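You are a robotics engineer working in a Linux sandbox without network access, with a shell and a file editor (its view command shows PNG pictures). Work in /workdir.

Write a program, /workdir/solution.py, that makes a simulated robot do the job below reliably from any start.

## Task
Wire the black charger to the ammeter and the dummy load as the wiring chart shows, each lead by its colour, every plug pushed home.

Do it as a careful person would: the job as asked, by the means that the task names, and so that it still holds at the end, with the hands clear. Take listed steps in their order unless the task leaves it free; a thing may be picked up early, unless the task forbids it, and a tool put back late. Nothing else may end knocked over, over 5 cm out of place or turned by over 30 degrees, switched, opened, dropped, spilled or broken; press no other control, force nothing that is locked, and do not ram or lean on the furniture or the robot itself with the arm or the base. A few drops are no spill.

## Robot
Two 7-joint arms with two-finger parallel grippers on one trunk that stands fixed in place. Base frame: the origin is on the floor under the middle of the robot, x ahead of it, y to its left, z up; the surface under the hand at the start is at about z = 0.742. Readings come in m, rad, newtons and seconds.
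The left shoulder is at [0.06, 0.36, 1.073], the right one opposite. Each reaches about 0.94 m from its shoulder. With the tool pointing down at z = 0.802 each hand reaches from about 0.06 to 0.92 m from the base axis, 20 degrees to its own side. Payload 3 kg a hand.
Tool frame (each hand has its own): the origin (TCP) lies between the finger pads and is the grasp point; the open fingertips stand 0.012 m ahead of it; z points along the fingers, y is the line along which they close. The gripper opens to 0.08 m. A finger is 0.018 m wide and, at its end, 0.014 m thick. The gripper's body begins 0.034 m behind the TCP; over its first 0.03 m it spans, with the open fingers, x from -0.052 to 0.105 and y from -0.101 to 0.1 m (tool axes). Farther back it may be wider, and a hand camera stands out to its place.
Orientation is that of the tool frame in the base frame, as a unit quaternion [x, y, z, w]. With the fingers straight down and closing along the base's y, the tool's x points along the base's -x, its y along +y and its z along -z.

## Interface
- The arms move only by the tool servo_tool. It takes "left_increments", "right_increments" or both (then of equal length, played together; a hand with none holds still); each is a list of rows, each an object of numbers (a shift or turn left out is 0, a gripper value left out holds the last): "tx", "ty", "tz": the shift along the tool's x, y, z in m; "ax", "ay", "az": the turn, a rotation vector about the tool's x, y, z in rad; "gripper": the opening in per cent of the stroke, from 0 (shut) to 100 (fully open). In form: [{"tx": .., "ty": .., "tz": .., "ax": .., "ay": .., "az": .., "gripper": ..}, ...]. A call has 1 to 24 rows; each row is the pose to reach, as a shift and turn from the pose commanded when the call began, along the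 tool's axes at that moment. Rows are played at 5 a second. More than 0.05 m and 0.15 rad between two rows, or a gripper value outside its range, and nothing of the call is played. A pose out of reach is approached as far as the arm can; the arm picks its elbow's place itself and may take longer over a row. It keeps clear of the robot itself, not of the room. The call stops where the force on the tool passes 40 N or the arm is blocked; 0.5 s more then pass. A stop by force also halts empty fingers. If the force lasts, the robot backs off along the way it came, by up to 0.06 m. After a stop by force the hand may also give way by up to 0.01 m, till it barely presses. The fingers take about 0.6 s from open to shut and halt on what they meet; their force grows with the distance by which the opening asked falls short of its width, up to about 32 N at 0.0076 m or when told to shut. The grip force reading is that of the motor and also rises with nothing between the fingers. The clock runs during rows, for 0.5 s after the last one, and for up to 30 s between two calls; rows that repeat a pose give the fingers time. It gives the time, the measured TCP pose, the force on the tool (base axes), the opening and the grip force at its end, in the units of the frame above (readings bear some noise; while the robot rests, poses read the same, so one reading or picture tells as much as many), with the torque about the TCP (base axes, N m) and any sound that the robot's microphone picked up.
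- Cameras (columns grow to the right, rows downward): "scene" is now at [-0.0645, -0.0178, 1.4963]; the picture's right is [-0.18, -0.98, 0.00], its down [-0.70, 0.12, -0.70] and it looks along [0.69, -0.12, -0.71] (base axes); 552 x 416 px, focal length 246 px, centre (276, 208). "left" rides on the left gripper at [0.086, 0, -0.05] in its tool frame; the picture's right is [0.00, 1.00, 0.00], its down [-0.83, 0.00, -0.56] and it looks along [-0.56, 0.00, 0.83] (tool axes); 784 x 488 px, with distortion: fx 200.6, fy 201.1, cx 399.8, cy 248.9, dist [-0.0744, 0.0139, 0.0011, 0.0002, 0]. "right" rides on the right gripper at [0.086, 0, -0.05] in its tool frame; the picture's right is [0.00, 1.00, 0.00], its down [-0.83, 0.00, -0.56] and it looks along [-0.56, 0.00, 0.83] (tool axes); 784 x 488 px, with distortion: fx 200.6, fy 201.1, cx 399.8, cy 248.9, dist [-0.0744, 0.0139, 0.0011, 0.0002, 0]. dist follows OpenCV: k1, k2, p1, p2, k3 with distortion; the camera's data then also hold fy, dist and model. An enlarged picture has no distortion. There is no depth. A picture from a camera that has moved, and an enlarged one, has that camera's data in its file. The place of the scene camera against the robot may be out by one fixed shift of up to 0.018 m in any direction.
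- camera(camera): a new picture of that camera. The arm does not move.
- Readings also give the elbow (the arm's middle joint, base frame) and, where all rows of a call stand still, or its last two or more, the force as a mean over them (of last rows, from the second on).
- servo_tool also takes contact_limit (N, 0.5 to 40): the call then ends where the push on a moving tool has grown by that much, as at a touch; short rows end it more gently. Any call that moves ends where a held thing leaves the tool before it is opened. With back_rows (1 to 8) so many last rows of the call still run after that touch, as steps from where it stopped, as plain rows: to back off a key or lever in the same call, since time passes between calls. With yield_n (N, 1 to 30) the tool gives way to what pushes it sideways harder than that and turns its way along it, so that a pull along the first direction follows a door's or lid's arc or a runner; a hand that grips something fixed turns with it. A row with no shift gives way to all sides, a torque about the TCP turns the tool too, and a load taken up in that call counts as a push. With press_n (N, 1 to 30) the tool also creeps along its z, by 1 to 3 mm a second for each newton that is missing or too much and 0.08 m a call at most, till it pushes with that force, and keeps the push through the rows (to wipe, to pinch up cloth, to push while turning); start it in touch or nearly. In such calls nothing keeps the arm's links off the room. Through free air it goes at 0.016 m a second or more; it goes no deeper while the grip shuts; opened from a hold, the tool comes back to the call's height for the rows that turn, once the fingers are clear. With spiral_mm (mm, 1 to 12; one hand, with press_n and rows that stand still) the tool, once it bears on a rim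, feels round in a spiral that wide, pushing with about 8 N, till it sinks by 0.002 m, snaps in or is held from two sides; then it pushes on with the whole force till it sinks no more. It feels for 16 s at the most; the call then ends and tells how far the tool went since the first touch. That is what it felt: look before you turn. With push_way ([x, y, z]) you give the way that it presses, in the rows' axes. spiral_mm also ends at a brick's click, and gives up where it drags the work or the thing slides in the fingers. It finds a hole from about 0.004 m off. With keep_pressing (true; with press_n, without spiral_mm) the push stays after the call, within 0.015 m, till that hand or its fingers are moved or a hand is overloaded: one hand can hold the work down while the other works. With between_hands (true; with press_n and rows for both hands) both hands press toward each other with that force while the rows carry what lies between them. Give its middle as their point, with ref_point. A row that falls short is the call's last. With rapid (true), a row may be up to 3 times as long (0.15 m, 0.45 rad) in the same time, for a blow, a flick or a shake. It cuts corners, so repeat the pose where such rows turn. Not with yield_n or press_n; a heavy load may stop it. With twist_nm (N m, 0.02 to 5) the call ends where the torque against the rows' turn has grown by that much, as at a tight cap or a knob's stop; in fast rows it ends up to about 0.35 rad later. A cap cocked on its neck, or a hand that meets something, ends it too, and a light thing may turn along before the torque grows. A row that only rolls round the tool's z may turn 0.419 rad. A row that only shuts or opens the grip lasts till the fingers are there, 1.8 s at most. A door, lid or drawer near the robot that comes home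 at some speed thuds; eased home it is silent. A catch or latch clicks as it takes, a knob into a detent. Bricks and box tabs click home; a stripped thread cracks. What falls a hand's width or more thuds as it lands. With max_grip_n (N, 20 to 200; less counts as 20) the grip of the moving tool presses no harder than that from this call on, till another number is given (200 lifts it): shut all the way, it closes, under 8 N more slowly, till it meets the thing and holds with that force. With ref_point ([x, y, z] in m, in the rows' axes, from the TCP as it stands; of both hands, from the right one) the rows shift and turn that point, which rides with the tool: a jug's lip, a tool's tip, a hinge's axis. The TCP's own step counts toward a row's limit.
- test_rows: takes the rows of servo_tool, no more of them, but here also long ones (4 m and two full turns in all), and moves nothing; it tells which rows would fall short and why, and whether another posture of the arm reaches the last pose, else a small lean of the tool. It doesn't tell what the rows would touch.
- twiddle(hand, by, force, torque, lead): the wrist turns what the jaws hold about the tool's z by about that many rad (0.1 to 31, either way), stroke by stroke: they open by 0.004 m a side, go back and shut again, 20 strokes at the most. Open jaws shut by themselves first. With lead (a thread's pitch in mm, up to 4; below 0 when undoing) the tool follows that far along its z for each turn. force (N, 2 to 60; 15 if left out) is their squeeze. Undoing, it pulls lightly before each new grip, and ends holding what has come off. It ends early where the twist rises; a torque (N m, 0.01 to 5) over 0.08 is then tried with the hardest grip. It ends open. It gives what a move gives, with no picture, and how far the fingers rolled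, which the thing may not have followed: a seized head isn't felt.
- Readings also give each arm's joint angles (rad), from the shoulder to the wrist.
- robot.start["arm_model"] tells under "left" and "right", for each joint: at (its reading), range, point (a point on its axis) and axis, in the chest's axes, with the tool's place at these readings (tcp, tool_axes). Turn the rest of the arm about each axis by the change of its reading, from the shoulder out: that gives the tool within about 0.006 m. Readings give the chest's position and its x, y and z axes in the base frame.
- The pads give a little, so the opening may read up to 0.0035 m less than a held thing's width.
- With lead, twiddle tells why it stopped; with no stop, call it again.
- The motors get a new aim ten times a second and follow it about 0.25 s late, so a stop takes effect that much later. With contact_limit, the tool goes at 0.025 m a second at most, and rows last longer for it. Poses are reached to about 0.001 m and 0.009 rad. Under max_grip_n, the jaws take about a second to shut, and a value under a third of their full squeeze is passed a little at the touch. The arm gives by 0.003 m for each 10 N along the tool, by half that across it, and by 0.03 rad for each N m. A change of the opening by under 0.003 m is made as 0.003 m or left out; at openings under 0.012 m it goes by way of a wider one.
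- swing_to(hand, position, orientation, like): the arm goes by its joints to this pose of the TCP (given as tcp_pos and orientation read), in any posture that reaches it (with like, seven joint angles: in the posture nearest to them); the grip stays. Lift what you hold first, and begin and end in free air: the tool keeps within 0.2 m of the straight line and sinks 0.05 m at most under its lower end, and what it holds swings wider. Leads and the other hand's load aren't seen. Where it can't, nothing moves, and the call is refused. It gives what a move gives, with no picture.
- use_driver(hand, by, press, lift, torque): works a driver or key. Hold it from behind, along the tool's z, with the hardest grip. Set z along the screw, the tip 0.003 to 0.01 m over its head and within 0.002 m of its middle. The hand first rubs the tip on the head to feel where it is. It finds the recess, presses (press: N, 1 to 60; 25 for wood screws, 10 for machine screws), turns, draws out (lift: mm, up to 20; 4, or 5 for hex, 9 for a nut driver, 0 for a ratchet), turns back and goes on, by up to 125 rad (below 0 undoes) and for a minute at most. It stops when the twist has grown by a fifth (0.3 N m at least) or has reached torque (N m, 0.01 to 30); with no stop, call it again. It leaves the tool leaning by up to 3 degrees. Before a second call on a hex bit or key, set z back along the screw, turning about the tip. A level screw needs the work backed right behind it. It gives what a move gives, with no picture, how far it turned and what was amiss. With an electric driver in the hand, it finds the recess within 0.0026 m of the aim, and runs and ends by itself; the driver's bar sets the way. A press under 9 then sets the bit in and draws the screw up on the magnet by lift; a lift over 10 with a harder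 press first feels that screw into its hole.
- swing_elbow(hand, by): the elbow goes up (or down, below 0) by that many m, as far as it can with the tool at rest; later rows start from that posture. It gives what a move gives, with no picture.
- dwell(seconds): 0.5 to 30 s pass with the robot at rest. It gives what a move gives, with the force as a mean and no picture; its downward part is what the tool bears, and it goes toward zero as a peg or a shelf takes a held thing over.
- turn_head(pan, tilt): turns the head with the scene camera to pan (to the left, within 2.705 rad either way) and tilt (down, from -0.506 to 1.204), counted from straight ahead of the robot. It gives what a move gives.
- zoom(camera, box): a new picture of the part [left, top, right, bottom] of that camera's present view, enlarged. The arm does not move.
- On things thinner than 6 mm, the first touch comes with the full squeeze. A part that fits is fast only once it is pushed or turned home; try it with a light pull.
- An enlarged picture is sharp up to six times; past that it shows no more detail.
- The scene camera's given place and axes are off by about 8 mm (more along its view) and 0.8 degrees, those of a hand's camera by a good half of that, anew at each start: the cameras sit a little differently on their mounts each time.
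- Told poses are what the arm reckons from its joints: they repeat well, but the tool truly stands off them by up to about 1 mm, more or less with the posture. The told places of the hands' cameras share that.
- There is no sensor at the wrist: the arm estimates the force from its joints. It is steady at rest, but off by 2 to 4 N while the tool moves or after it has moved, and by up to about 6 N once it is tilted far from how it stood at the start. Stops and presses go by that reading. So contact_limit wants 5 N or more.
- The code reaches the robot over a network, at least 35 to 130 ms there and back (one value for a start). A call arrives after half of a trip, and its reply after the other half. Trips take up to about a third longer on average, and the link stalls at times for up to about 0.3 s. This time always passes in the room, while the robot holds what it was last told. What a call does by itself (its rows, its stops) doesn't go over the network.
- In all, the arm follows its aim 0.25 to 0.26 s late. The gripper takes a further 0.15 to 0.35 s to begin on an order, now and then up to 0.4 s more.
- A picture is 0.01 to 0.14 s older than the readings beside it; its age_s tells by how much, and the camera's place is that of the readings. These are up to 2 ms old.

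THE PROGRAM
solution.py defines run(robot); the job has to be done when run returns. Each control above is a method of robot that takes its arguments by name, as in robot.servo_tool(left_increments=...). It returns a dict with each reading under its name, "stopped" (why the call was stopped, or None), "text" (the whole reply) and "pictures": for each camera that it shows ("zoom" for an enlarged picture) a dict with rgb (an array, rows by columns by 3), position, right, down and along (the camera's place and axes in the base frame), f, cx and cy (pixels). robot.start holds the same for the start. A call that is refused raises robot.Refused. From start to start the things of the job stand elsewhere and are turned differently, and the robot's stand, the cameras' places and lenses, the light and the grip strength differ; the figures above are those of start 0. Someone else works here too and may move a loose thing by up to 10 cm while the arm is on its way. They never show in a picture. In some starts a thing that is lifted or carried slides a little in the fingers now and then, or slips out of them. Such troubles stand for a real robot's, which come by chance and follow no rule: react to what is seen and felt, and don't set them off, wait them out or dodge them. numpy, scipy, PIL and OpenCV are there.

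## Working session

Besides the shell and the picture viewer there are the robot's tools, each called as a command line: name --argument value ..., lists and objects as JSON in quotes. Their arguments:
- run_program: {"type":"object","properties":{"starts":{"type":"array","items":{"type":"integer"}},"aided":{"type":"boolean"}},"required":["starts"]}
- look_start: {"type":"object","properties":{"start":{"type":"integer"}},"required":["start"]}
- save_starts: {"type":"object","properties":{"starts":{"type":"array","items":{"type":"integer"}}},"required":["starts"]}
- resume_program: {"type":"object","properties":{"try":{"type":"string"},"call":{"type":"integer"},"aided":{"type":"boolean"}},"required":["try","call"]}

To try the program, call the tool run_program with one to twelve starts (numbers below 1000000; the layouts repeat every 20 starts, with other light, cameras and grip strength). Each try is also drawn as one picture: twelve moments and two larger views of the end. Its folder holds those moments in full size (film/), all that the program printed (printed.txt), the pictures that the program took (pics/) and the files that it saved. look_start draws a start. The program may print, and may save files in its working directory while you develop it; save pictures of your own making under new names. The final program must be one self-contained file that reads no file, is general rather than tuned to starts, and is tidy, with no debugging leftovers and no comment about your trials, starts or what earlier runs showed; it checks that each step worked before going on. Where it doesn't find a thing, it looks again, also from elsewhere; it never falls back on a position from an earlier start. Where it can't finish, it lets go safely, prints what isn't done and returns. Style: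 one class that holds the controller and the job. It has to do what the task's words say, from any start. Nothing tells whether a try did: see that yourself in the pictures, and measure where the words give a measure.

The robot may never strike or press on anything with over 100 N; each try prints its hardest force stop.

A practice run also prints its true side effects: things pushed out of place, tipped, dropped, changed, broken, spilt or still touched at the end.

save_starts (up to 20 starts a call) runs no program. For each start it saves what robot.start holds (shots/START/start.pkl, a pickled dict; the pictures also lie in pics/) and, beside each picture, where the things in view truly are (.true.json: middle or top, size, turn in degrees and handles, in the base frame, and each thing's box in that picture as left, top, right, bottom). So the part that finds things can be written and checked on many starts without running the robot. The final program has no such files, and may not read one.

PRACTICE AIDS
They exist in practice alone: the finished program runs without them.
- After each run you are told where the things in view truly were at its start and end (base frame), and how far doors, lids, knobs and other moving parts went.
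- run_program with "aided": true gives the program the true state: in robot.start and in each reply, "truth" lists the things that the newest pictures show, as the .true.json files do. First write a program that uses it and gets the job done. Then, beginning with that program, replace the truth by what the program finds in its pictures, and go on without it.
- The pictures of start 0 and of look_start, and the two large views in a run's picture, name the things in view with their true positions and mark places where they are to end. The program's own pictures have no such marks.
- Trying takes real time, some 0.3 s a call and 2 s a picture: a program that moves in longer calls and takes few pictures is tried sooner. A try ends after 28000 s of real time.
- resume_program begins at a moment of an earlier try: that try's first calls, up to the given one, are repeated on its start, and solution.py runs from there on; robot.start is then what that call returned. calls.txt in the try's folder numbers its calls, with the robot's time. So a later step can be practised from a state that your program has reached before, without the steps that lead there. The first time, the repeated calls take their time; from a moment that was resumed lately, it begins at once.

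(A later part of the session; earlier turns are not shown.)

```bash
cd /workdir; sed -n 330,620p dev/p_job.py
```

```text
            entry = self.rake_entry(hand, plug, point, way, yaw, wanted) if abs(way @ line) < 0.82 * np.linalg.norm(line) else None
            if entry is not None:
                descent, gap = entry
                slack = max(np.linalg.norm(point - plug.at) - 0.03, 0)
                ground = descent[-1][:3] + np.mgrid[-0.008:0.009:0.002, -0.014:0.015:0.002, 0:1].reshape(3, -1).T
                yield Rec(act=self.rake, hand=hand, descent=descent, idle=gap - 0.5 * wanted + 0.6 * slack,
                          cost=3 * slack + 0.6 * (1 - gap / wanted) + self.clutter(ground))

    def pinches(self, colour, point, yaw):
        """The ways to bring the open fingers down round a cable that lies on the bench."""
        for hand, tilt, _, pose in self.grips(Rec(at=point + BODY / 2 * self.heading(yaw), yaw=yaw)):
            clutter = self.clutter(self.finger_strips(pose, 0.006, 0.025)) + self.clutter(self.finger_strips(pose, 0, 0.006), [colour])
            yield Rec(act=self.draw, hand=hand, descent=[self.shifted(pose, z * UP) for z in (0.045, 0.012, 0.0005 - GRIP_LIFT)], idle=0,
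                      cost=8 * clutter + 10 * self.threading(pose, colour) + 0.3 * abs(tilt) + 0.3 * self.cramp(hand, pose))

    def best_shift(self, plug, way):
        """How far a plug is best moved along a way to be gripped there: the cost, the length, and the plug that
        it would run into, if any. None if no length will do."""
        others = [other for other in self.loose if other is not plug]
        shifts = []
        for length in np.arange(0.03 if plug.doubt < 1 else 0.06, 0.155, 0.015):
            spot = self.moved(plug, length * way)
            if self.from_edge(spot.at) > 0.05 and next(self.grips(spot, self.loose, 0.012), None):
                lane = [self.moved(plug, s * way) for s in np.arange(0.015, length, 0.015)]
                blocker = next((other for other in others if self.gap(spot, other) < 0.04
                                or any(self.gap(place, other) < min(0.022, self.gap(plug, other) - 0.002) for place in lane)), None)
                cost = 2 * length + 0.5 * self.in_the_way(spot, plug) + 3 * self.clutter_round(spot.at, spot.yaw, but=[plug.colour])
                shifts.append((cost + (blocker is not None), length, blocker))
        return min(shifts, key=lambda shift: shift[0], default=None)

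    def shifting_moves(self, plug):
        """The ways to shove a plug, or draw it by its cable, to where it can be gripped. A shove would take a
        close neighbour along, and isn't risked on something that may be no plug at all."""
        yaw = self.nearest_case(self.middle(plug))[1]
        others = [other for other in self.loose if other is not plug]
        crowded = any(self.gap(plug, other) < 0.025 for other in others)
        spared = [(self.middle(other), 0.03) for other in others]
        spared += [(point, 0.015) for other in others if other.colour == plug.colour for point in self.trace_cable(other)]
        cable = self.trace_cable(plug)
        pinches = [((a + b) / 2 - plug.at, pinch) for a, b in zip(cable, cable[1:])
                   for pinch in self.pinches(plug.colour, (a + b) / 2, np.arctan2(*(a - b)[1::-1]))]
        for turn in rad(np.array([180, 155, 205, 130, 230, 90, 270, 45, 315, 0])):
            way = self.heading(yaw + turn)
            shift = self.best_shift(plug, way)
            if shift is None:
                continue
            cost, length, blocker = shift
            pulls = [Rec(**dict(vars(pinch), cost=pinch.cost + 0.1 + 3 * np.linalg.norm(np.cross(line, way))))
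                     for line, pinch in pinches if line @ way > 0.4 * np.linalg.norm(line)]
            rakes = self.rakes(plug, cable, way, yaw) if plug.doubt < 1 else ()
            for move in [*pulls, *(Rec(**dict(vars(rake), cost=rake.cost + 2 * crowded)) for rake in rakes)]:
                hand, start = move.hand, move.descent[-1]
                end = self.shifted(start, (move.idle + length) * way)
                lane = self.between([start, end], 0.015, 1)
                if (self.from_edge(end) > (0.04 if move.act == self.rake else -0.02) and self.at_ease(hand, end)
                        and all(self.clearance(pose, 0, self.loose) > 0.0015 for pose in lane)):
                    sweeps = any(np.linalg.norm((pose[:3] - point)[:2]) < near for pose in lane for point, near in spared)
                    swept = np.linspace(start[:3], end[:3], 80)[:, None] + np.outer([-0.012, 0, 0.012], np.cross(UP, way))
                    move.plug, move.path, move.blocker = plug, [start, end], blocker
                    move.cost += (cost + 0.15 * abs(turn - np.pi) + 0.7 * sweeps + self.stretch(hand, start)[0] + plug.doubt
                                  + 90 * (move.idle + length) * self.clutter(swept, but=[plug.colour, "unseen"])
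                                  + 0.25 * self.setbacks_at(plug) * self.random.random())
                    yield move

    def fetching_moves(self, plug):
        """The ways to lift a lead whose free end hangs over the bench's edge and lay it back. The plug is its seated end."""
        crossing = self.edge_crossing(plug.colour)
        tail = self.along(plug, BODY + TAIL)
        for move in self.pinches(plug.colour, *crossing) if crossing else ():
            start = move.descent[-1]
            length = np.linalg.norm(start[:3] - tail)
            high = np.array([*(tail + length * np.array([-0.1, 0, 0.85])), *start[3:]])
            for side in (-1, 1):
                down = self.raised(self.shifted(high, length * np.array([-0.3, 0.55 * side, 0])), TABLE + 0.025)
                if self.at_ease(move.hand, down) and self.clearance(down, 0) > 0.01:
                    path = [start, self.raised(0.75 * start + 0.25 * high, TABLE + 0.11), high, self.raised(down, TABLE + 0.12), down]
                    yield Rec(act=self.draw, plug=plug, hand=move.hand, descent=move.descent, path=path,
                              cost=move.cost + 4 * self.clutter_round(down[:3], down[3]) + self.stretch(move.hand, high)[0]
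                              + 10 * max(0.12 - self.from_edge(down), 0))

    def towing_moves(self, plug, lifted, far, down):
        """The ways for the right hand to take a plug, draw it far to the right while something that lies on its
        lead is lifted, and lay it down again. Both places are counted from the middle of the bench."""
        x, y = self.panel_line()
        spots = [Rec(at=np.array([x - back, y - aside, TABLE + PLUG_HALF]), yaw=rad(-110)) for back, aside in ((0.2, far), (0.16, down))]
        for hand, tilt, reverse, pose in self.grips(plug):
            path = [pose] + [self.within_reach(hand, self.grip_pose(spot, tilt, reverse)) for spot in spots]
            if hand == "right" and all(step is not None for step in path):
                yield Rec(act=self.tow, plug=plug, hand=hand, tilt=tilt, reverse=reverse, path=path, lifted=lifted,
                          cost=10 * plug.at[0] + abs(pose[3] - path[1][3]) / 5 + 3 * self.finger_clutter(pose, plug.colour))

    def setbacks_at(self, plug):
        return sum(colour == plug.colour and np.linalg.norm(at - plug.at) < 0.015 for colour, at in self.failures)

    def setbacks_with(self, colour):
        return sum(c == colour for c, _ in self.failures)

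    def trial_path(self, move):
        """The poses that the arm has to reach for a move."""
        if move.act in (self.rake, self.draw):
            return [*move.descent, *move.path[1:]]
        path = [self.shifted(pose, s * (UP - self.heading(pose[3]))) for pose in move.path for s in (0.06, 0, 0.06)]
        view = self.viewpoint(move.hand, move.plug, move.path[0][3])
        return [path[0] if view is None else view, *path[1:-1]]

    def best_move(self, kind, plugs, patience, **wishes):
        """The cheapest move of a kind that the arm can follow, leaving out plugs at which too many have failed."""
        moves = [move for plug in plugs if self.setbacks_at(plug) < patience for move in kind(plug, **wishes)]
        for move in sorted(moves, key=lambda m: m.cost + 0.3 * self.setbacks_at(m.plug))[:8]:
            self.park(HANDS[1 - HANDS.index(move.hand)])
            if self.arm_follows(move.hand, self.trial_path(move)):
                return move
        return None

    def gripping_move(self, plugs, devices):
        """Takes a plug straight to a socket if that can be done, else to a better spot."""
        return (self.best_move(self.direct_moves, plugs, 2, devices=devices)
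                or self.best_move(self.staging_moves, plugs, 3, devices=devices))

    def freeing_move(self, plugs):
        """Shifts a plug into the open, or first lays aside another that is in the way of that."""
        move = self.best_move(self.shifting_moves, plugs, 7)
        if move and move.blocker:
            devices = [device for device, _ in self.free_sockets(move.blocker.colour)]
            return self.best_move(self.staging_moves, [move.blocker], 2, devices=devices) or move
        return move

    def releasing_move(self):
        """Draws a lead out from under the nut spinner or the charger, if one lies there."""
        handle = self.find_handle()
        for colour in CHART:
            plugs = [plug for plug in self.loose if plug.colour == colour and self.setbacks_with(colour) < 8]
            move = None
            if self.runs_under_handle(colour, handle):
                move = self.best_move(self.towing_moves, plugs, 3, lifted=partial(self.handle_lifted, handle), far=0.13, down=0.1)
            if not move and self.runs_under_charger(colour):
                move = self.best_move(self.towing_moves, plugs, 3, lifted=self.charger_tipped, far=0.43, down=0.21)
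            if move:
                return move
        return None

    def next_move(self):
        """While no plugs stand in the way, all loose ones are brought into the open. Then they are wired lead by
        lead, from the panels toward the robot. A plug at the bench's edge goes before its twin, which would pull it off."""
        def room(plug):
            return self.nearest_case(self.middle(plug))[0]

        move = self.releasing_move()
        if move:
            return move
        for device, colour in sorted(self.seated):
            if self.free_sockets(colour) and not any(plug.colour == colour and plug.doubt < 0.4 for plug in self.loose):
                move = self.best_move(self.fetching_moves, [self.seated_plug(device, colour)], 3)
                if move:
                    return move
        self.stuck = [plug for plug in self.loose if not next(self.grips(plug, self.loose), None)]
        covered = [plug for plug in self.loose if self.covered and self.gap(plug, self.covered) < 0.006]
        self.covered = None
        for plug in covered + sorted(self.stuck, key=room, reverse=True):
            move = self.freeing_move([plug])
            if move:
                return move
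        usable = [socket for socket in self.free_sockets() if self.seat_room(socket, self.seated) > 0]
        harmless = [socket for socket in usable if not self.obstructs(socket)]
        leads = {plug.colour: [p for p in self.loose if p.colour == plug.colour] for plug in self.loose}
        order = sorted(leads, key=lambda c: (min(p.doubt for p in leads[c]) > 0.35, len(self.free_sockets(c)),
                                             min(map(room, leads[c]))))
        for sockets, patience in ((harmless, 5), (harmless, 10), (usable, 20)):
            for colour in order:
                devices = [device for device, c in sockets if c == colour]
                if devices and self.setbacks_with(colour) < patience:
                    at_edge = [plug for plug in leads[colour] if self.from_edge(self.middle(plug)) < 0.055]
                    move = (self.gripping_move(at_edge, devices) or self.gripping_move(leads[colour], devices)
                            or self.freeing_move(leads[colour]))
                    if move:
                        return move
        missing = [colour for colour in CHART if len(leads.get(colour, ())) < len(self.free_sockets(colour))]
        return self.freeing_move([heap for colour in missing for heap in self.heaps(colour)[:1 + self.setbacks_with(colour) // 3]])

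    # ------------------------------------------------------------------ handling

    def viewpoint(self, hand, plug, yaw):
        """The pose for a close picture of a plug from above, or None."""
        pose = self.camera_pose(hand, self.middle(plug) + 0.17 * UP, yaw, rad(-5))
        for _ in range(12):
            if self.within_reach(hand, pose) is not None and self.clearance(pose, GRIP_OPEN) > 0.015:
                return self.within_reach(hand, pose)
            pose = self.shifted(pose, [-0.015, SIDE[hand] * 0.008, 0.003])
        return None

    def landing(self, plug, pose):
        """How far along a plug the fingers come down so as to miss the cables; from there they slide to the grip."""
        def cost(offset):
            path = [self.shifted(pose, s * self.heading(plug.yaw)) for s in np.linspace(0, offset, 4)]
            if min(self.clearance(p, GRIP_OPEN, (plug,)) for p in path) < 0.002:
                return np.inf
            chance = 0.03 * self.setbacks_at(plug) * self.random.random()
            return (self.finger_clutter(path[-1], plug.colour) + 3 * self.threading(path[-1], plug.colour)
                    + (0.6 if offset < 0 else 1.2) * abs(offset) + chance)

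        return min(np.arange(-8, 8) * 0.005, key=cost)

    def inspect(self, hand, plug, yaw, tolerance):
        """Corrects a plug's place from a close picture; it is a setback if the plug is farther off than a tolerance."""
        middle, pose = self.middle(plug), self.viewpoint(hand, plug, yaw)
        if pose is None:
            raise Setback(f"there is no view of the {plug.colour} plug from above")
        self.travel(hand, pose, opening=GRIP_OPEN)
        view = self.close_up(hand, middle, 0.06)
        self.bench = self.top_view([view], middle, (0.075, 0.075))
        near = [p for p in self.find_plugs(plug.colour) if p.doubt < 0.55 and np.linalg.norm(self.middle(p) - middle) < 0.025]
        seen = self.refine_plug(view, near[0]) if near else None
        if seen is None:
            self.mirages.append((plug.colour, middle))
            self.loose = [other for other in self.loose if other is not plug]
            raise Setback(f"no {plug.colour} plug lies where one seemed to be")
        off = np.linalg.norm(seen.at - plug.at)
        plug.at, plug.yaw, plug.doubt, plug.sure = seen.at, seen.yaw, min(plug.doubt, 0.2), True
        if off > tolerance:
            raise Setback(f"the {plug.colour} plug doesn't lie as it was seen")

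    def pick(self, move):
        """Looks at the plug once more from close by, grips it and tells how it lies in the hand."""
        hand, plug = move.hand, move.plug
        self.watcher = hand
        self.inspect(hand, plug, move.path[0][3], 0.015)
        pose = self.grip_fits(hand, plug, move.tilt, move.reverse, room=0.0015)
        if pose is None:
            raise Setback(f"there is no room to grip the {plug.colour} plug")
        offset = self.landing(plug, pose)
        down = self.shifted(pose, offset * self.heading(plug.yaw))
        patience = 2 if self.threading(down, plug.colour) > 0.07 else 1 if self.finger_clutter(down, plug.colour) > 0.22 else 0
        if self.setbacks_at(plug) < patience and self.setbacks_with(plug.colour) < 4 * patience:
            self.covered = plug
            raise Setback(f"other leads lie over the {plug.colour} plug")
        self.travel(hand, self.shifted(down, UP * 0.045))
        self.move(hand, self.shifted(down, UP * 0.018), step=0.02)
        self.settle(hand, self.shifted(down, UP * 0.018))
        if self.move(hand, down, step=0.004, touch=7):
            if self.here(hand)[2] > pose[2] + 0.003:
                raise Setback(f"something is in the way of the fingers at the {plug.colour} plug")
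            pose = self.raised(pose, max(pose[2], self.here(hand)[2] + 0.0005))
        if np.abs(self.here(hand) - pose)[:3].max() > 0.001:
            self.move(hand, pose, step=0.005, touch=10)
        stopped = self.grip(hand, 0)
        pinches_cable = self.opening(hand) > ON_CHAMFERS and self.finger_clutter(pose, plug.colour) > 0.12
        if stopped or pinches_cable or not self.holds_plug(hand):
            raise Setback(f"the fingers didn't close on the {plug.colour} plug")
        self.loose = [other for other in self.loose if other is not plug]
        hold = self.hold_of(plug, self.here(hand))
        self.back_out(hand, plug)
        return hold

    def back_out(self, hand, plug):
        """Draws a gripped plug backward along the bench, so that a cable lying across it slides off over the pin."""
        path = [self.shifted(self.here(hand), 0.003 * UP)]
        for _ in range(5):
            pose = self.shifted(path[-1], 0.0005 * UP - 0.01 * self.heading(plug.yaw))
            tail = self.along(plug, BODY + TAIL + 0.01 * len(path))
            if self.clearance(pose, 0.013) < 0.003 or self.within_reach(hand, pose) is None or self.nearest_case(tail)[0] < 0.01:
                break
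            path.append(pose)
        self.move(hand, *path)

    def holds_plug(self, hand):
        return 0.0105 < self.opening(hand) < 0.0175 and self.reading[hand + "_grasp_force"] > 10

    def carry(self, hand, goal):
        now = self.here(hand)
        path = self.route(now, goal, 0.013)
        if self.move(hand, self.raised(now, min(now[2] + 0.02, path[0][2])), *path, step=0.022, touch=14):
            raise Setback("a cable is caught")
        if not self.holds_plug(hand):
            raise Setback("the plug slipped out of the fingers")

    def measure_hold(self, hand, colour, hold):
        """A carried plug may have slid in the fingers, so its lie is read off a close picture. None if that is unclear."""
        at, axes = self.held_plug(self.tool(hand), hold)
        view = self.close_up(hand, at + axes @ [CHAMFER - BODY, 0, 0], 0.013)
        seen, score = self.read_hold(view, hold)
        if score < 1.2 or not self.tail_shows(view, colour, seen):
            return None
        if abs(seen[2] - hold[2]) > rad(14) or abs(seen[0] - GRIP_BACK) > 0.009:
            raise Setback("the plug has slid too far in the fingers")
        return seen

    def lift_clear(self, hand, opening):
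        """Lifts a hand slowly, so that cables slide off the fingers. While one holds on, the hand goes down
        again and tries it turned."""
        self.snagged.add(hand)
        low = self.here(hand)
```

```bash
cd /workdir; sed -n 620,870p dev/p_job.py
```

```text
        low = self.here(hand)
        with suppress(Setback):
            for turn, width in ((0, opening), (70, 0.06), (-70, 0)):
                if turn:
                    self.move(hand, np.array([low[0] - 0.03, low[1], TABLE + 0.135, low[3] + rad(turn), 0, 0]), step=0.02, touch=14)
                if not self.move(hand, self.raised(self.here(hand), max(low[2], TABLE + 0.2)), step=0.02, opening=width, touch=10):
                    return

    def let_go(self, hand):
        """Opens the fingers, draws them off along their own line and lifts them."""
        self.grip(hand, 0.022)
        clear = self.shifted(self.here(hand), -0.035 * self.tool(hand)[1][:, 2])
        with suppress(Setback):
            self.move(hand, clear, self.shifted(clear, [-0.015, 0, 0.03]), step=0.018, touch=12)
        self.lift_clear(hand, 0.06)

    def lay_down(self, hand, pose):
        self.carry(hand, self.shifted(pose, UP * 0.015))
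        self.move(hand, pose, step=0.004, touch=6)
        self.let_go(hand)

    def relay(self, move):
        self.pick(move)
        self.lay_down(move.hand, move.path[1])

    def push_home(self, hand, seat, rest):
        """Finds the socket and pushes harder and harder till the plug snaps home. Pushing a little downward
        too helps to keep a loose case in its place."""
        ahead = self.heading(seat[3])

        def depth():
            return (self.here(hand) - seat)[:3] @ ahead

        self.feel_in(hand, ahead)
        entered = 0.002 - PIN < depth() < 0.001 and np.linalg.norm(np.cross((self.here(hand) - seat)[:3], ahead)) < 0.006
        for forward, down in ((12, 0), (22, 2), (29, 4), (31, 7), (33, 9), (34, 10), (35, 10)):
            if self.snapped() or not entered or depth() > 0.008 or (forward > 25 and depth() < -0.009):
                break
            self.lean(hand, forward * ahead - down * UP, rest)
        home = self.snapped()
        self.ease(hand, rest)
        if entered and not home and abs(depth()) < 0.0025:
            before = depth()
            self.lean(hand, -8 * ahead, rest)
            home = before - depth() < 0.001
            self.ease(hand, rest)
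        return home

    def wire(self, move):
        hand, socket = move.hand, (move.device, move.plug.colour)
        hold = self.pick(move)
        seat = move.path[1]
        ahead = self.heading(seat[3])
        ready = self.shifted(seat, 0.06 * (UP - ahead))
        self.carry(hand, ready)
        if move.device == "charger":
            seen = self.sight_charger(hand)
            if seen is not None and np.linalg.norm((seen - self.places["charger"])[:2]) > 0.012:
                raise Setback("the charger has been moved")
        for again in (False, True):
            seen = self.measure_hold(hand, move.plug.colour, hold)
            if seen is not None:
                hold = seen
            elif again:
                break
            seat, room = self.seat_pose(hand, hold, socket, self.seated)
            if room < -0.0015:
                raise Setback(f"the hand has no room at the {socket[1]} socket of the {socket[0]}")
            before = self.shifted(seat, -(PIN + 0.005) * ahead)
            self.move(hand, self.shifted(before, -0.015 * ahead + 0.01 * UP), self.shifted(before, -0.012 * ahead), step=0.018)
            self.move(hand, before, step=0.004, touch=10)
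            self.settle(hand, before)
            home = self.push_home(hand, seat, self.force(hand))
            if move.device == "charger":
                self.places["charger"][:3] += np.clip((self.here(hand) - seat)[:3] @ ahead - 0.001, 0, 0.012) * ahead
            if home:
                self.seated.add(socket)
                self.failures = [failure for failure in self.failures if failure[0] != socket[1]]
                self.let_go(hand)
                return
            self.move(hand, self.shifted(self.here(hand), -0.025 * ahead), step=0.005)
            self.move(hand, ready, step=0.018)
        raise Setback(f"the {socket[1]} plug didn't go into the {socket[0]}")

    def reach_down(self, move, opening):
        """Brings the fingertips down to the bench for shifting a plug; tells whether they met something on the way."""
        hand, plug, (above, near, start) = move.hand, move.plug, move.descent
        self.watcher = hand
        unsure = any(plug is other for other in self.loose) and plug.doubt > 0.35 and not plug.sure and not self.setbacks_at(plug)
        self.failures.append((plug.colour, plug.at))
        if unsure:
            self.inspect(hand, plug, start[3], 0.005)
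        self.travel(hand, above, opening=opening)
        if self.move(hand, near, step=0.006, touch=8):
            self.move(hand, above, step=0.015)
            raise Setback(f"something is in the way of the fingers at the {plug.colour} lead")
        self.settle(hand, near)
        return self.move(hand, start, step=0.003, touch=6) and self.here(hand)[2] > start[2] + 0.002

    def rake(self, move):
        hand, (start, end) = move.hand, move.path
        way = (end - start)[:3] / np.linalg.norm((end - start)[:3])
        if self.reach_down(move, 0):
            further = self.shifted(start, 0.01 * way)
            self.move(hand, self.raised(further, self.here(hand)[2] + 0.001), step=0.005, touch=12)
            self.move(hand, further, step=0.003, touch=6)
        self.move(hand, self.raised(end, max(end[2], self.here(hand)[2] + 0.0005)), step=0.005, touch=12)
        self.move(hand, self.shifted(self.here(hand), 0.003 * UP - 0.025 * way), step=0.01, touch=8)
        self.lift_clear(hand, 0)

    def draw(self, move):
        """Pinches a cable and draws it along a path, as far as it follows easily."""
        hand = move.hand
        self.reach_down(move, PINCH_OPEN)
        if self.grip(hand, 0) or not 0.001 < self.opening(hand) < 0.0055:
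            raise Setback(f"the fingers didn't close on the {move.plug.colour} cable")
        self.move(hand, self.shifted(self.here(hand), 0.005 * UP), step=0.005)
        for pose in move.path[1:]:
            self.move(hand, self.shifted(pose, 0.005 * UP), step=0.01, touch=7)
        self.let_go(hand)

    def tow(self, move):
        """Draws a lead out from under something, which the other hand lifts meanwhile."""
        self.pick(move)
        self.failures.append((move.plug.colour, move.plug.at))
        far = self.raised(move.path[1], TABLE + 0.08)
        self.move("right", self.between([self.raised(self.here("right"), far[2]), far], 0.05, np.inf)[0], step=0.02, touch=6)
        with move.lifted():
            held = self.move("right", far, step=0.02, touch=7)
        self.park("left")
        if held:
            raise Setback(f"the {move.plug.colour} lead is still held fast")
        self.lay_down("right", self.bare_spot("right", move.path[2]))

    def come_down(self, hand, pose, opening, what):
        """Brings a hand straight down to a pose, while the other one stays where it is."""
        above = self.shifted(pose, 0.05 * UP)
        self.move(hand, *self.route(self.here(hand), above, opening), opening=opening)
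        if self.move(hand, pose, step=0.01, touch=7):
            self.move(hand, above)
            raise Setback(f"something is in the way beside the {what}")
        return above

    @contextmanager
    def handle_lifted(self, handle):
        """The left hand lifts the nut spinner a little by its handle, and then sets it down where it lay."""
        pose = np.array([*(handle.at + 0.01 * self.heading(handle.yaw) + 0.006 * UP), handle.yaw, 0, 0])
        if not self.at_ease("left", pose) or self.clearance(pose, 0.05) < 0.005:
            raise Setback("the nut spinner is out of reach")
        above = self.come_down("left", pose, 0.05, "nut spinner")
        try:
            if self.grip("left", 0) or abs(self.opening("left") - 2 * HANDLE_RADIUS) > 0.01:
                raise Setback("the fingers didn't close on the nut spinner")
            self.move("left", self.shifted(pose, 0.025 * UP), step=0.006)
            yield
        finally:
            self.move("left", self.shifted(pose, -0.003 * UP), step=0.004, touch=6)
            self.grip("left", 0.05)
            self.move("left", above, step=0.015)

    @contextmanager
    def charger_tipped(self):
        """A finger pad of the open left hand presses on the top of the charger's side and lifts it onto its
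        right feet, since a lead may be hooked round a left one. Then it sets the charger down again."""
        place, (width, depth, height) = self.places["charger"], DEVICES["charger"].size
        ahead, left = self.heading(place[3]), self.heading(place[3] + np.pi / 2)
        corner = np.array([*place[:2], TABLE + height - 0.012, place[3], 0, rad(-16)])
        corner = self.shifted(corner, (width / 2 + 0.015) * left - self.axes_of(corner) @ [0, 0.04, 0.012])
        poses = (self.within_reach("left", self.shifted(corner, along * ahead)) for along in np.arange(depth / 2, 0.03, -0.01))
        beside = next((pose for pose in poses if pose is not None), None)
        if beside is None:
            raise Setback("the charger's side is out of reach")
        above = self.come_down("left", beside, 0.08, "charger")
        rest = self.force("left")
        self.move("left", self.shifted(beside, -0.012 * left), step=0.003, touch=5)
        for _ in range(10):
            if (self.force("left") - rest) @ left < 10:
                self.lean("left", -14 * left, rest)
        low = self.here("left")
        try:
            for _ in range(8):
                if (low - self.here("left"))[:3] @ left < 0.0065:
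                    self.nudge("left", 0.0032 * UP - 0.002 * left, (0.35, 0.7, 1, 1))
            yield
        finally:
            self.move("left", low, step=0.002)
            self.move("left", beside, above, step=0.01)

    def bare_spot(self, hand, near):
        """A level pose for laying a plug down, near a given one, where the bench was barest at the last look."""
        self.bench = self.whole_bench

        def cost(pose):
            return (8 * self.clutter_round(pose[:3] + GRIP_BACK * self.heading(pose[3]), pose[3]) + self.cramp(hand, pose)
                    + 2 * np.linalg.norm((pose - near)[:2]) + 0.1 * self.random.random())

        spots = sorted((np.array([self.panel_line()[0] - back, near[1] + aside, TABLE + 0.019, *near[3:5], 0.0])
                        for back, aside in product(np.arange(0.12, 0.23, 0.02), np.arange(-0.09, 0.091, 0.03))), key=cost)
        return next((spot for spot in spots[:20] if self.arm_follows(hand, [self.raised(spot, self.here(hand)[2]), spot])), spots[0])

    def recover(self):
        """Puts down whatever a hand still holds and lifts both hands clear."""
        for hand in HANDS:
            now = self.here(hand)
            if 0.002 < self.opening(hand) < 0.02 and now[2] > TABLE + 0.025:
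                spot = self.bare_spot(hand, now)
                with suppress(*self.troubles):
                    self.move(hand, self.raised(spot, now[2]), step=0.02, touch=12)
                with suppress(*self.troubles):
                    self.move(hand, self.raised(self.here(hand), spot[2]) * [1, 1, 1, 1, 1, 0], step=0.004, touch=6)
            elif hand not in self.snagged and (now[2] > TABLE + 0.16 or now[2] > TABLE + 0.1 and self.opening(hand) > 0.025):
                continue
            with suppress(*self.troubles):
                self.let_go(hand)

    def work(self):
        """Looks, makes the best move and looks again, till all plugs show in their sockets or nothing helps."""
        looks = 0
        for _ in range(70):
            move = None
            try:
                self.look_round(looks)
                if not self.free_sockets():
                    return
                move = self.next_move()
                looks = 0 if move else looks + 1
                if move:
                    move.act(move)
            except self.troubles as trouble:
                print("Trying again:", trouble)
                if move:
                    self.failures.append((move.plug.colour, move.plug.at))
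                else:
                    looks += 1
                self.recover()
            if looks > 6:
                return

    def run(self):
        try:
            self.find_devices()
            self.calibrate()
            self.work()
        except self.troubles as trouble:
            print("Giving up:", trouble)
        for hand in HANDS:
            with suppress(*self.troubles):
                self.park(hand)
        for device, colour in self.free_sockets():
            print(f"Not done: the {colour} lead isn't plugged into the {device}.")
```

```bash
cd /workdir; sed -n 1,300p dev/p_vision.py
```

```text
    # ------------------------------------------------------------------ pictures

    def view_of(self, hand, picture):
        """A hand camera's picture with the pose that the arm tells for it."""
        axes = np.stack([picture[k] for k in ("right", "down", "along")], 1)
        return Rec(hand=hand, rgb=np.asarray(picture["rgb"], np.float32),
                   told_at=np.array(picture["position"], float), told_axes=Rotation.from_matrix(axes).as_matrix(),
                   focal=np.array([picture["f"], picture.get("fy", picture["f"])]),
                   centre=np.array([picture["cx"], picture["cy"]]),
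                   dist=np.array(picture.get("dist", np.zeros(5)), float), opening=self.opening(hand))

    def eye(self, view, mount=None):
        """Place and axes of the camera, corrected by the measured error of its mount."""
        mount = self.mount[view.hand] if mount is None else mount
        return (view.told_at + view.told_axes @ mount[:3],
                view.told_axes @ Rotation.from_rotvec(mount[3:]).as_matrix())

    def project(self, view, points, mount=None):
        at, axes = self.eye(view, mount)
        q = (np.asarray(points, float) - at) @ axes
        depth = np.maximum(q[..., 2], 0.25 * np.hypot(q[..., 0], q[..., 1]) + 1e-6)
        x, y = q[..., 0] / depth, q[..., 1] / depth
        k1, k2, p1, p2, k3 = view.dist
        r2 = x * x + y * y
        gain = 1 + r2 * (k1 + r2 * (k2 + r2 * k3))
        u = x * gain + 2 * p1 * x * y + p2 * (r2 + 2 * x * x)
        v = y * gain + p1 * (r2 + 2 * y * y) + 2 * p2 * x * y
        return np.stack([u, v], -1) * view.focal + view.centre - 0.5

    def point_at_height(self, view, pixel, z):
        at, axes = self.eye(view)
        flat = (np.asarray(pixel, float) + 0.5 - view.centre) / view.focal
        x, y = cv2.undistortPointsIter(flat.reshape(1, 1, 2), np.eye(3), view.dist, None, None, (3, 50, 1e-9))[0, 0]
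        ray = axes @ [x, y, 1.0]
        return at + ray * (z - at[2]) / min(ray[2], -1e-3)

    def tool_in(self, view):
        """The tool's pose at the moment of a picture."""
        axes = view.told_axes @ self.nominal_axes[view.hand].T
        return view.told_at - axes @ self.nominal_at[view.hand], axes

    def standing_things(self, view):
        """Mask of the pixels that the cases and the seated plugs cover."""
        solids = []
        for device, place in self.places.items():
            width, depth, height = DEVICES[device].size
            corners = np.stack(np.meshgrid([0, depth], np.linspace(-width / 2, width / 2, 4), [0, height]), -1).reshape(-1, 3)
            solids.append(np.append(place[:2], TABLE) + corners @ self.plug_axes(place[3]).T)
        for plug in (self.seated_plug(*key) for key in self.seated):
            solids.append(plug.at + (np.vstack(self.plug_solids()[:2]) * [1, 1.2, 1.2]) @ self.plug_axes(plug.yaw).T)
        return self.silhouettes(view, solids)

    def silhouettes(self, view, solids):
        mask = np.zeros(view.rgb.shape[:2], np.uint8)
        for solid in solids:
            cv2.fillConvexPoly(mask, cv2.convexHull(np.round(self.project(view, solid)).astype(np.int32)), 1)
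        return mask

    def own_parts(self, view):
        """Mask of the pixels that the hand's own fingers and body cover."""
        at, axes = self.tool_in(view)
        half = view.opening / 2
        parts = [[(x, y, -0.034) for x in (-0.02, 0.02) for y in np.linspace(-0.1, 0.1, 9)]
                 + [(0.03, y, -0.09) for y in (-0.1, 0, 0.1)]]
        for side in (-1, 1):
            parts.append([(x, side * (half + y), z) for x in (-0.011, 0.011) for y in (-0.001, 0.016) for z in (0.013, -0.012)])
            parts.append([(x, side * (half + y), z) for x in (-0.012, 0.012)
                          for y, z in ((0.004, -0.01), (0.017, -0.005), (0.004, -0.036), (0.03, -0.036))])
        return self.silhouettes(view, [at + np.array(part) @ axes.T for part in parts])

    def sample(self, view, points):
        """The colours in which a grid of points appears, and which of the points are in sight."""
        pixels = self.project(view, points).astype(np.float32)
        rgb = cv2.remap(view.rgb, pixels, None, cv2.INTER_LINEAR, borderMode=cv2.BORDER_REPLICATE)
        hidden = cv2.remap(self.own_parts(view), pixels, None, cv2.INTER_NEAREST, borderValue=1)
        return rgb, hidden == 0

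    def tint(self, view, rgb, colour):
        """How strongly each pixel has a lead's colour, from 0 to 1."""
        r, g, b = np.moveaxis(rgb * self.white[view.hand], -1, 0)
        total = r + g + b + 25
        if colour == "red":
            strength = (r - np.maximum(g, b) - 0.8 * np.abs(g - b)) / total / 0.32
        elif colour == "yellow":
            strength = (np.minimum(r, 1.15 * g) - b - 2 * np.maximum(r - 1.4 * g, 0) - 2 * np.maximum(g - r, 0)) / total / 0.32
        else:
            strength = (g - np.maximum(r, b)) / total / 0.2
        return np.clip(strength, 0, 1)

    def balance_white(self, view):
        """Takes the grey mat under the hand as neutral."""
        at, _ = self.eye(view)
        grid = np.stack(np.meshgrid(np.linspace(0.38, 0.58, 60), at[1] + np.linspace(-0.15, 0.15, 60), TABLE), -1)[:, :, 0]
        rgb, seen = self.sample(view, grid)
        mat = np.median(rgb[seen], axis=0)
        self.white[view.hand] = np.clip(mat.mean() / mat, 0.8, 1.25).astype(np.float32)
        self.mat_light[view.hand] = float(mat.mean())

    # ------------------------------------------------------------------ devices

    @staticmethod
    def heading(yaw):
        return np.array([np.cos(yaw), np.sin(yaw), 0.0])

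    def socket(self, device, colour, place=None):
        """Middle of a socket's mouth; a device's place is x, y, z of its panel's middle and its yaw."""
        place = self.places[device] if place is None else place
        return place[:3] + DEVICES[device].sockets[colour] * self.heading(place[3] + np.pi / 2)

    def ring_blobs(self, view, colour):
        """Points at socket height where a patch of about a ring's size and colour shows."""
        mask = (self.tint(view, cv2.GaussianBlur(view.rgb, (0, 0), 0.6), colour) > 0.4) & (self.own_parts(view) == 0)
        _, _, stats, centres = cv2.connectedComponentsWithStats(mask.astype(np.uint8))
        points = []
        for (_, _, width, _, area), centre in zip(stats[1:], centres[1:]):
            point = self.point_at_height(view, centre, TABLE + SOCKET_HEIGHT)
            across = np.linalg.norm(self.point_at_height(view, centre + [width, 0], point[2]) - point)
            if area >= 4 and 0.008 < across < 0.026 and 0.4 < point[0] < 1.0 and abs(point[1]) < 0.65:
                points.append(point)
        return points

    def find_ring(self, view, near, yaw, reach):
        """The best concentric pattern on a panel near a point: its middle and how clean it is (0 to 1)."""
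        step = 0.0002 if reach < 0.006 else 0.0003
        side = self.heading(yaw + np.pi / 2)
        edge = int(0.0098 / step)
        ticks = np.arange(-int(reach / step) - edge, int(reach / step) + edge + 1) * step
        rgb, seen = self.sample(view, near + ticks[None, :, None] * side + ticks[:, None, None] * UP)
        rgb = np.sqrt(rgb)
        radius = np.hypot(*np.mgrid[-edge:edge + 1, -edge:edge + 1]) * step

        def sums(image, kernel):
            return cv2.filter2D(image, -1, kernel.astype(np.float32))[edge:-edge, edge:-edge]

        disc = radius < 0.0098
        mean_part = (sums(rgb, disc) ** 2).sum(-1) / disc.sum()
        spread = sums((rgb ** 2).sum(-1), disc) - mean_part
        bounds = (0, 0.0021, 0.0031, RING_RADIUS, 0.0098)
        zones = [(radius >= a) & (radius < b) for a, b in zip(bounds, bounds[1:])]
        explained = sum((sums(rgb, zone) ** 2).sum(-1) / zone.sum() for zone in zones) - mean_part
        score = explained / (spread + 0.01 * disc.sum())
        score[sums((~seen).astype(np.float32), radius < RING_RADIUS) > 0.5] = 0
        row, col = np.unravel_index(score.argmax(), score.shape)
        if min(row, col) == 0 or max(row, col) == len(score) - 1:
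            return near, 0.0

        def peak(a, b, c):
            return 0.5 * (a - c) / min(a - 2 * b + c, -1e-9)

        middle = (len(score) - 1) / 2
        across = col - middle + peak(*score[row, col - 1:col + 2])
        up = row - middle + peak(*score[row - 1:row + 2, col])
        return near + step * (across * side + up * UP), float(score[row, col])

    def panel_marks(self, view, place, margin=0):
        """The white lettering and the screws of the charger's panel, seen square on, with a margin in cells."""
        across, up = (np.arange(-low - margin, high + margin + 1) * MARK_CELL for low, high in ((120, 120), (60, 72)))
        rgb, seen = self.sample(view, place[:3] + across[None, :, None] * self.heading(place[3] + np.pi / 2) + up[:, None, None] * UP)
        light = cv2.GaussianBlur(np.sqrt(rgb.min(-1)), (0, 0), 1.0)
        return np.clip(cv2.morphologyEx(light, cv2.MORPH_TOPHAT, np.ones((11, 11))) - 0.5, 0, 3) * seen

    def track_panel(self, view, place):
        """The place, near a given one, at which the charger's panel shows as it did at first, and how well it does."""
        for margin, turns in ((80, np.arange(-24, 25, 3)), (12, np.arange(-3, 3.1, 1)), (4, np.arange(-0.9, 1, 0.3))):
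            matches = []
            for turn in rad(turns):
                marks = self.panel_marks(view, place + [0, 0, 0, turn], margin)
                matches.append((*cv2.minMaxLoc(cv2.matchTemplate(marks, self.first_marks, cv2.TM_CCOEFF_NORMED))[1::2], turn))
            score, cell, turn = max(matches)
            across, up = (np.array(cell) - margin) * MARK_CELL
            pixel = self.project(view, place[:3] + across * self.heading(place[3] + turn + np.pi / 2) + up * UP)
            place = np.append(self.point_at_height(view, pixel, place[2]), place[3] + turn)
        return place, score

    def spot_device(self, view, device):
        """A device's place from the pattern of its coloured rings, or None."""
        sockets = DEVICES[device].sockets
        first, second = [c for c in sockets if c != "black"]
        best, best_score = None, 0.4
        for a in self.ring_blobs(view, first):
            for b in self.ring_blobs(view, second):
                yaw = np.arctan2(b[0] - a[0], a[1] - b[1])
                if abs(np.linalg.norm(a - b) - (sockets[first] - sockets[second])) > 0.007 or abs(yaw) > rad(45):
                    continue
                middle = (a + b) / 2 - (sockets[first] + sockets[second]) / 2 * self.heading(yaw + np.pi / 2)
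                place = np.append(middle, yaw)
                score = min(self.find_ring(view, self.socket(device, c, place), yaw, 0.005)[1] for c in (first, second))
                if score > best_score:
                    best, best_score = place, score
        return best

    # ------------------------------------------------------------------ plugs

    @staticmethod
    def plug_solids():
        """Corner points of a plug's body, tail and pin, with x along the pin."""
        def section(x, half, flat):
            return [(x, s * a, t * b) for s in (-1, 1) for t in (-1, 1) for a, b in ((half, flat), (flat, half))]

        body = (section(0, FLAT, FLAT) + section(-CHAMFER, PLUG_HALF, FLAT)
                + section(CHAMFER - BODY, PLUG_HALF, FLAT) + section(-BODY, FLAT, FLAT))
        tail = section(-BODY, 0.004, 0.0017) + section(-BODY - TAIL, 0.0026, 0.0011)
        pin = section(0, 0.002, 0.0008) + section(PIN, 0.002, 0.0008)
        return np.array(body), np.array(tail), np.array(pin)

    def outline_distance(self, view, solid, pixels):
        """How many pixels outside the outline of a convex solid each pixel lies (negative inside)."""
        corners = self.project(view, solid)
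        hull = corners[cv2.convexHull(corners.astype(np.float32), returnPoints=False)[:, 0]]
        edges = np.roll(hull, -1, 0) - hull
        normals = np.stack([edges[:, 1], -edges[:, 0]], 1) / (np.linalg.norm(edges, axis=1, keepdims=True) + 1e-9)
        return (pixels @ normals.T - (hull * normals).sum(1)).max(1)

    def fit_plug(self, view, colour, at, yaw):
        """Fits the outline of a lying plug to a picture, leaving out what other leads hide. The plug that it
        gives has a doubt: the share of it that doesn't match."""
        solids = self.plug_solids()
        start, spread = np.array([*at[:2], yaw]), np.array([0.005, 0.005, 0.3])
        free = self.own_parts(view) == 0
        plug = Rec(colour=colour, at=np.array([*at[:2], TABLE + PLUG_HALF]), yaw=yaw, doubt=1.0, sure=False)
        ground = self.ground_light(view, plug)
        scale = view.focal[0] / max((at - self.eye(view)[0]) @ self.eye(view)[1][:, 2], 0.02)
        z = np.zeros(3)

        def outside(z, solid, pixels):
            x = start + z * spread
            return self.outline_distance(view, [x[0], x[1], TABLE + PLUG_HALF] + solid @ self.plug_axes(x[2]).T, pixels)

        for blur in (0.0015, 0.0005):
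            corners = self.project(view, plug.at + np.vstack(solids) @ self.plug_axes(plug.yaw).T)
            low = np.maximum(corners.min(0) - 0.01 * scale, 0).astype(int)
            high = np.minimum(corners.max(0) + 0.01 * scale, np.array(free.shape[::-1]) - 1).astype(int)
            if (high - low).min() < 6:
                return plug
            soft = max(blur * scale, 0.6)
            layers = self.own_and_other(view, view.rgb[low[1]:high[1], low[0]:high[0]], colour, ground)
            stride = max(1, int(0.0008 * scale))
            pixels = np.stack(np.meshgrid(np.arange(low[0], high[0], stride), np.arange(low[1], high[1], stride)), -1).reshape(-1, 2)
            stub = solids[1] * [1, 1.5, 1.5] - [TAIL + 0.002, 0, 0]
            body, tail, pin, cable = (outside(z, solid, pixels) / scale for solid in (*solids, stub))
            near = np.minimum(body, tail)
            keep = (near < 0.0015 + 3 * blur) & ((np.minimum(pin, cable) > 0) | (near < 0)) & free[pixels[:, 1], pixels[:, 0]]
            if (near[keep] < 0).sum() < max(0.4 * (near < 0).sum(), 12):
                return plug
            pixels = pixels[keep]
            shown, other = (cv2.GaussianBlur(layer, (0, 0), max(soft - 0.5, 0.3))[::stride, ::stride].reshape(-1)[keep]
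                            for layer in layers)
            weight = np.clip(1 - 2 * other, 0, 1)

            def cover(z):
                return 0.5 - 0.5 * np.tanh(np.minimum(outside(z, solids[0], pixels), outside(z, solids[1], pixels)) / soft * 0.8)

            def residual(z):
                return np.append((cover(z) - shown) * weight * 30 / np.sqrt(len(shown)), 0.3 * z)

            z = least_squares(residual, z + 1e-3, jac=self.slope(residual), max_nfev=12).x
            plug.at[:2], plug.yaw = start[:2] + z[:2] * spread[:2], self.wrap(start[2] + z[2] * spread[2])
        covered = cover(z)
        plug.doubt = float((np.abs(covered - shown) @ weight + 0.4 * covered @ (1 - weight)) / (covered.sum() + 1e-6))
        return plug

    @staticmethod
    def slope(function, step=0.01):
        """Jacobian of a function by forward differences of a fixed size."""
        def jacobian(z):
            here = function(z)
            return np.stack([(function(z + step * e) - here) / step for e in np.eye(len(z))], 1)
        return jacobian

    def likeness(self, view, rgb, colour, ground):
        """Like tint, but black too, which is judged against the brightness of the ground around it."""
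        if colour != "black":
            return np.clip((self.tint(view, rgb, colour) - 0.15) / 0.7, 0, 1)
        light = (rgb * self.white[view.hand]).max(-1)
        coloured = np.max([self.tint(view, rgb, c) for c in CHART if c != "black"], 0)
        return (np.clip((0.62 - light / (ground + 1)) / 0.24, 0, 1) * np.clip(2 - 4 * coloured, 0, 1)).astype(np.float32)

    def own_and_other(self, view, rgb, colour, ground):
        """How far pixels have one lead's colour, and how far they have that of another lead instead."""
        shown = {c: self.likeness(view, rgb, c, ground) for c in CHART}
        own = shown.pop(colour)
        return own, np.maximum(np.max(list(shown.values()), 0) - own, 0)

    @staticmethod
    def plug_axes(yaw, pitch=0.0):
        return Rotation.from_euler("ZY", [yaw, -pitch]).as_matrix()

    def along(self, plug, back):
        """The point of a plug's axis that lies so far behind its shoulder."""
        return plug.at - np.multiply.outer(back, self.heading(plug.yaw))

    def middle(self, plug):
        return self.along(plug, BODY / 2)

    def top_view(self, views, middle, half):
        """The bench seen from straight above, a millimetre to a cell; later views take the place of earlier ones.
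        For each cell it holds the likeness to each lead's colour, and how far each lead, shadows apart, covers it."""
        xs, ys = (middle[k] + np.arange(-half[k], half[k], 0.001) for k in (0, 1))
        grid = np.stack(np.meshgrid(xs, ys, TABLE + 0.005, indexing="ij"), -1)[:, :, 0]
        rgb, seen = self.sample(views[0], grid)
```

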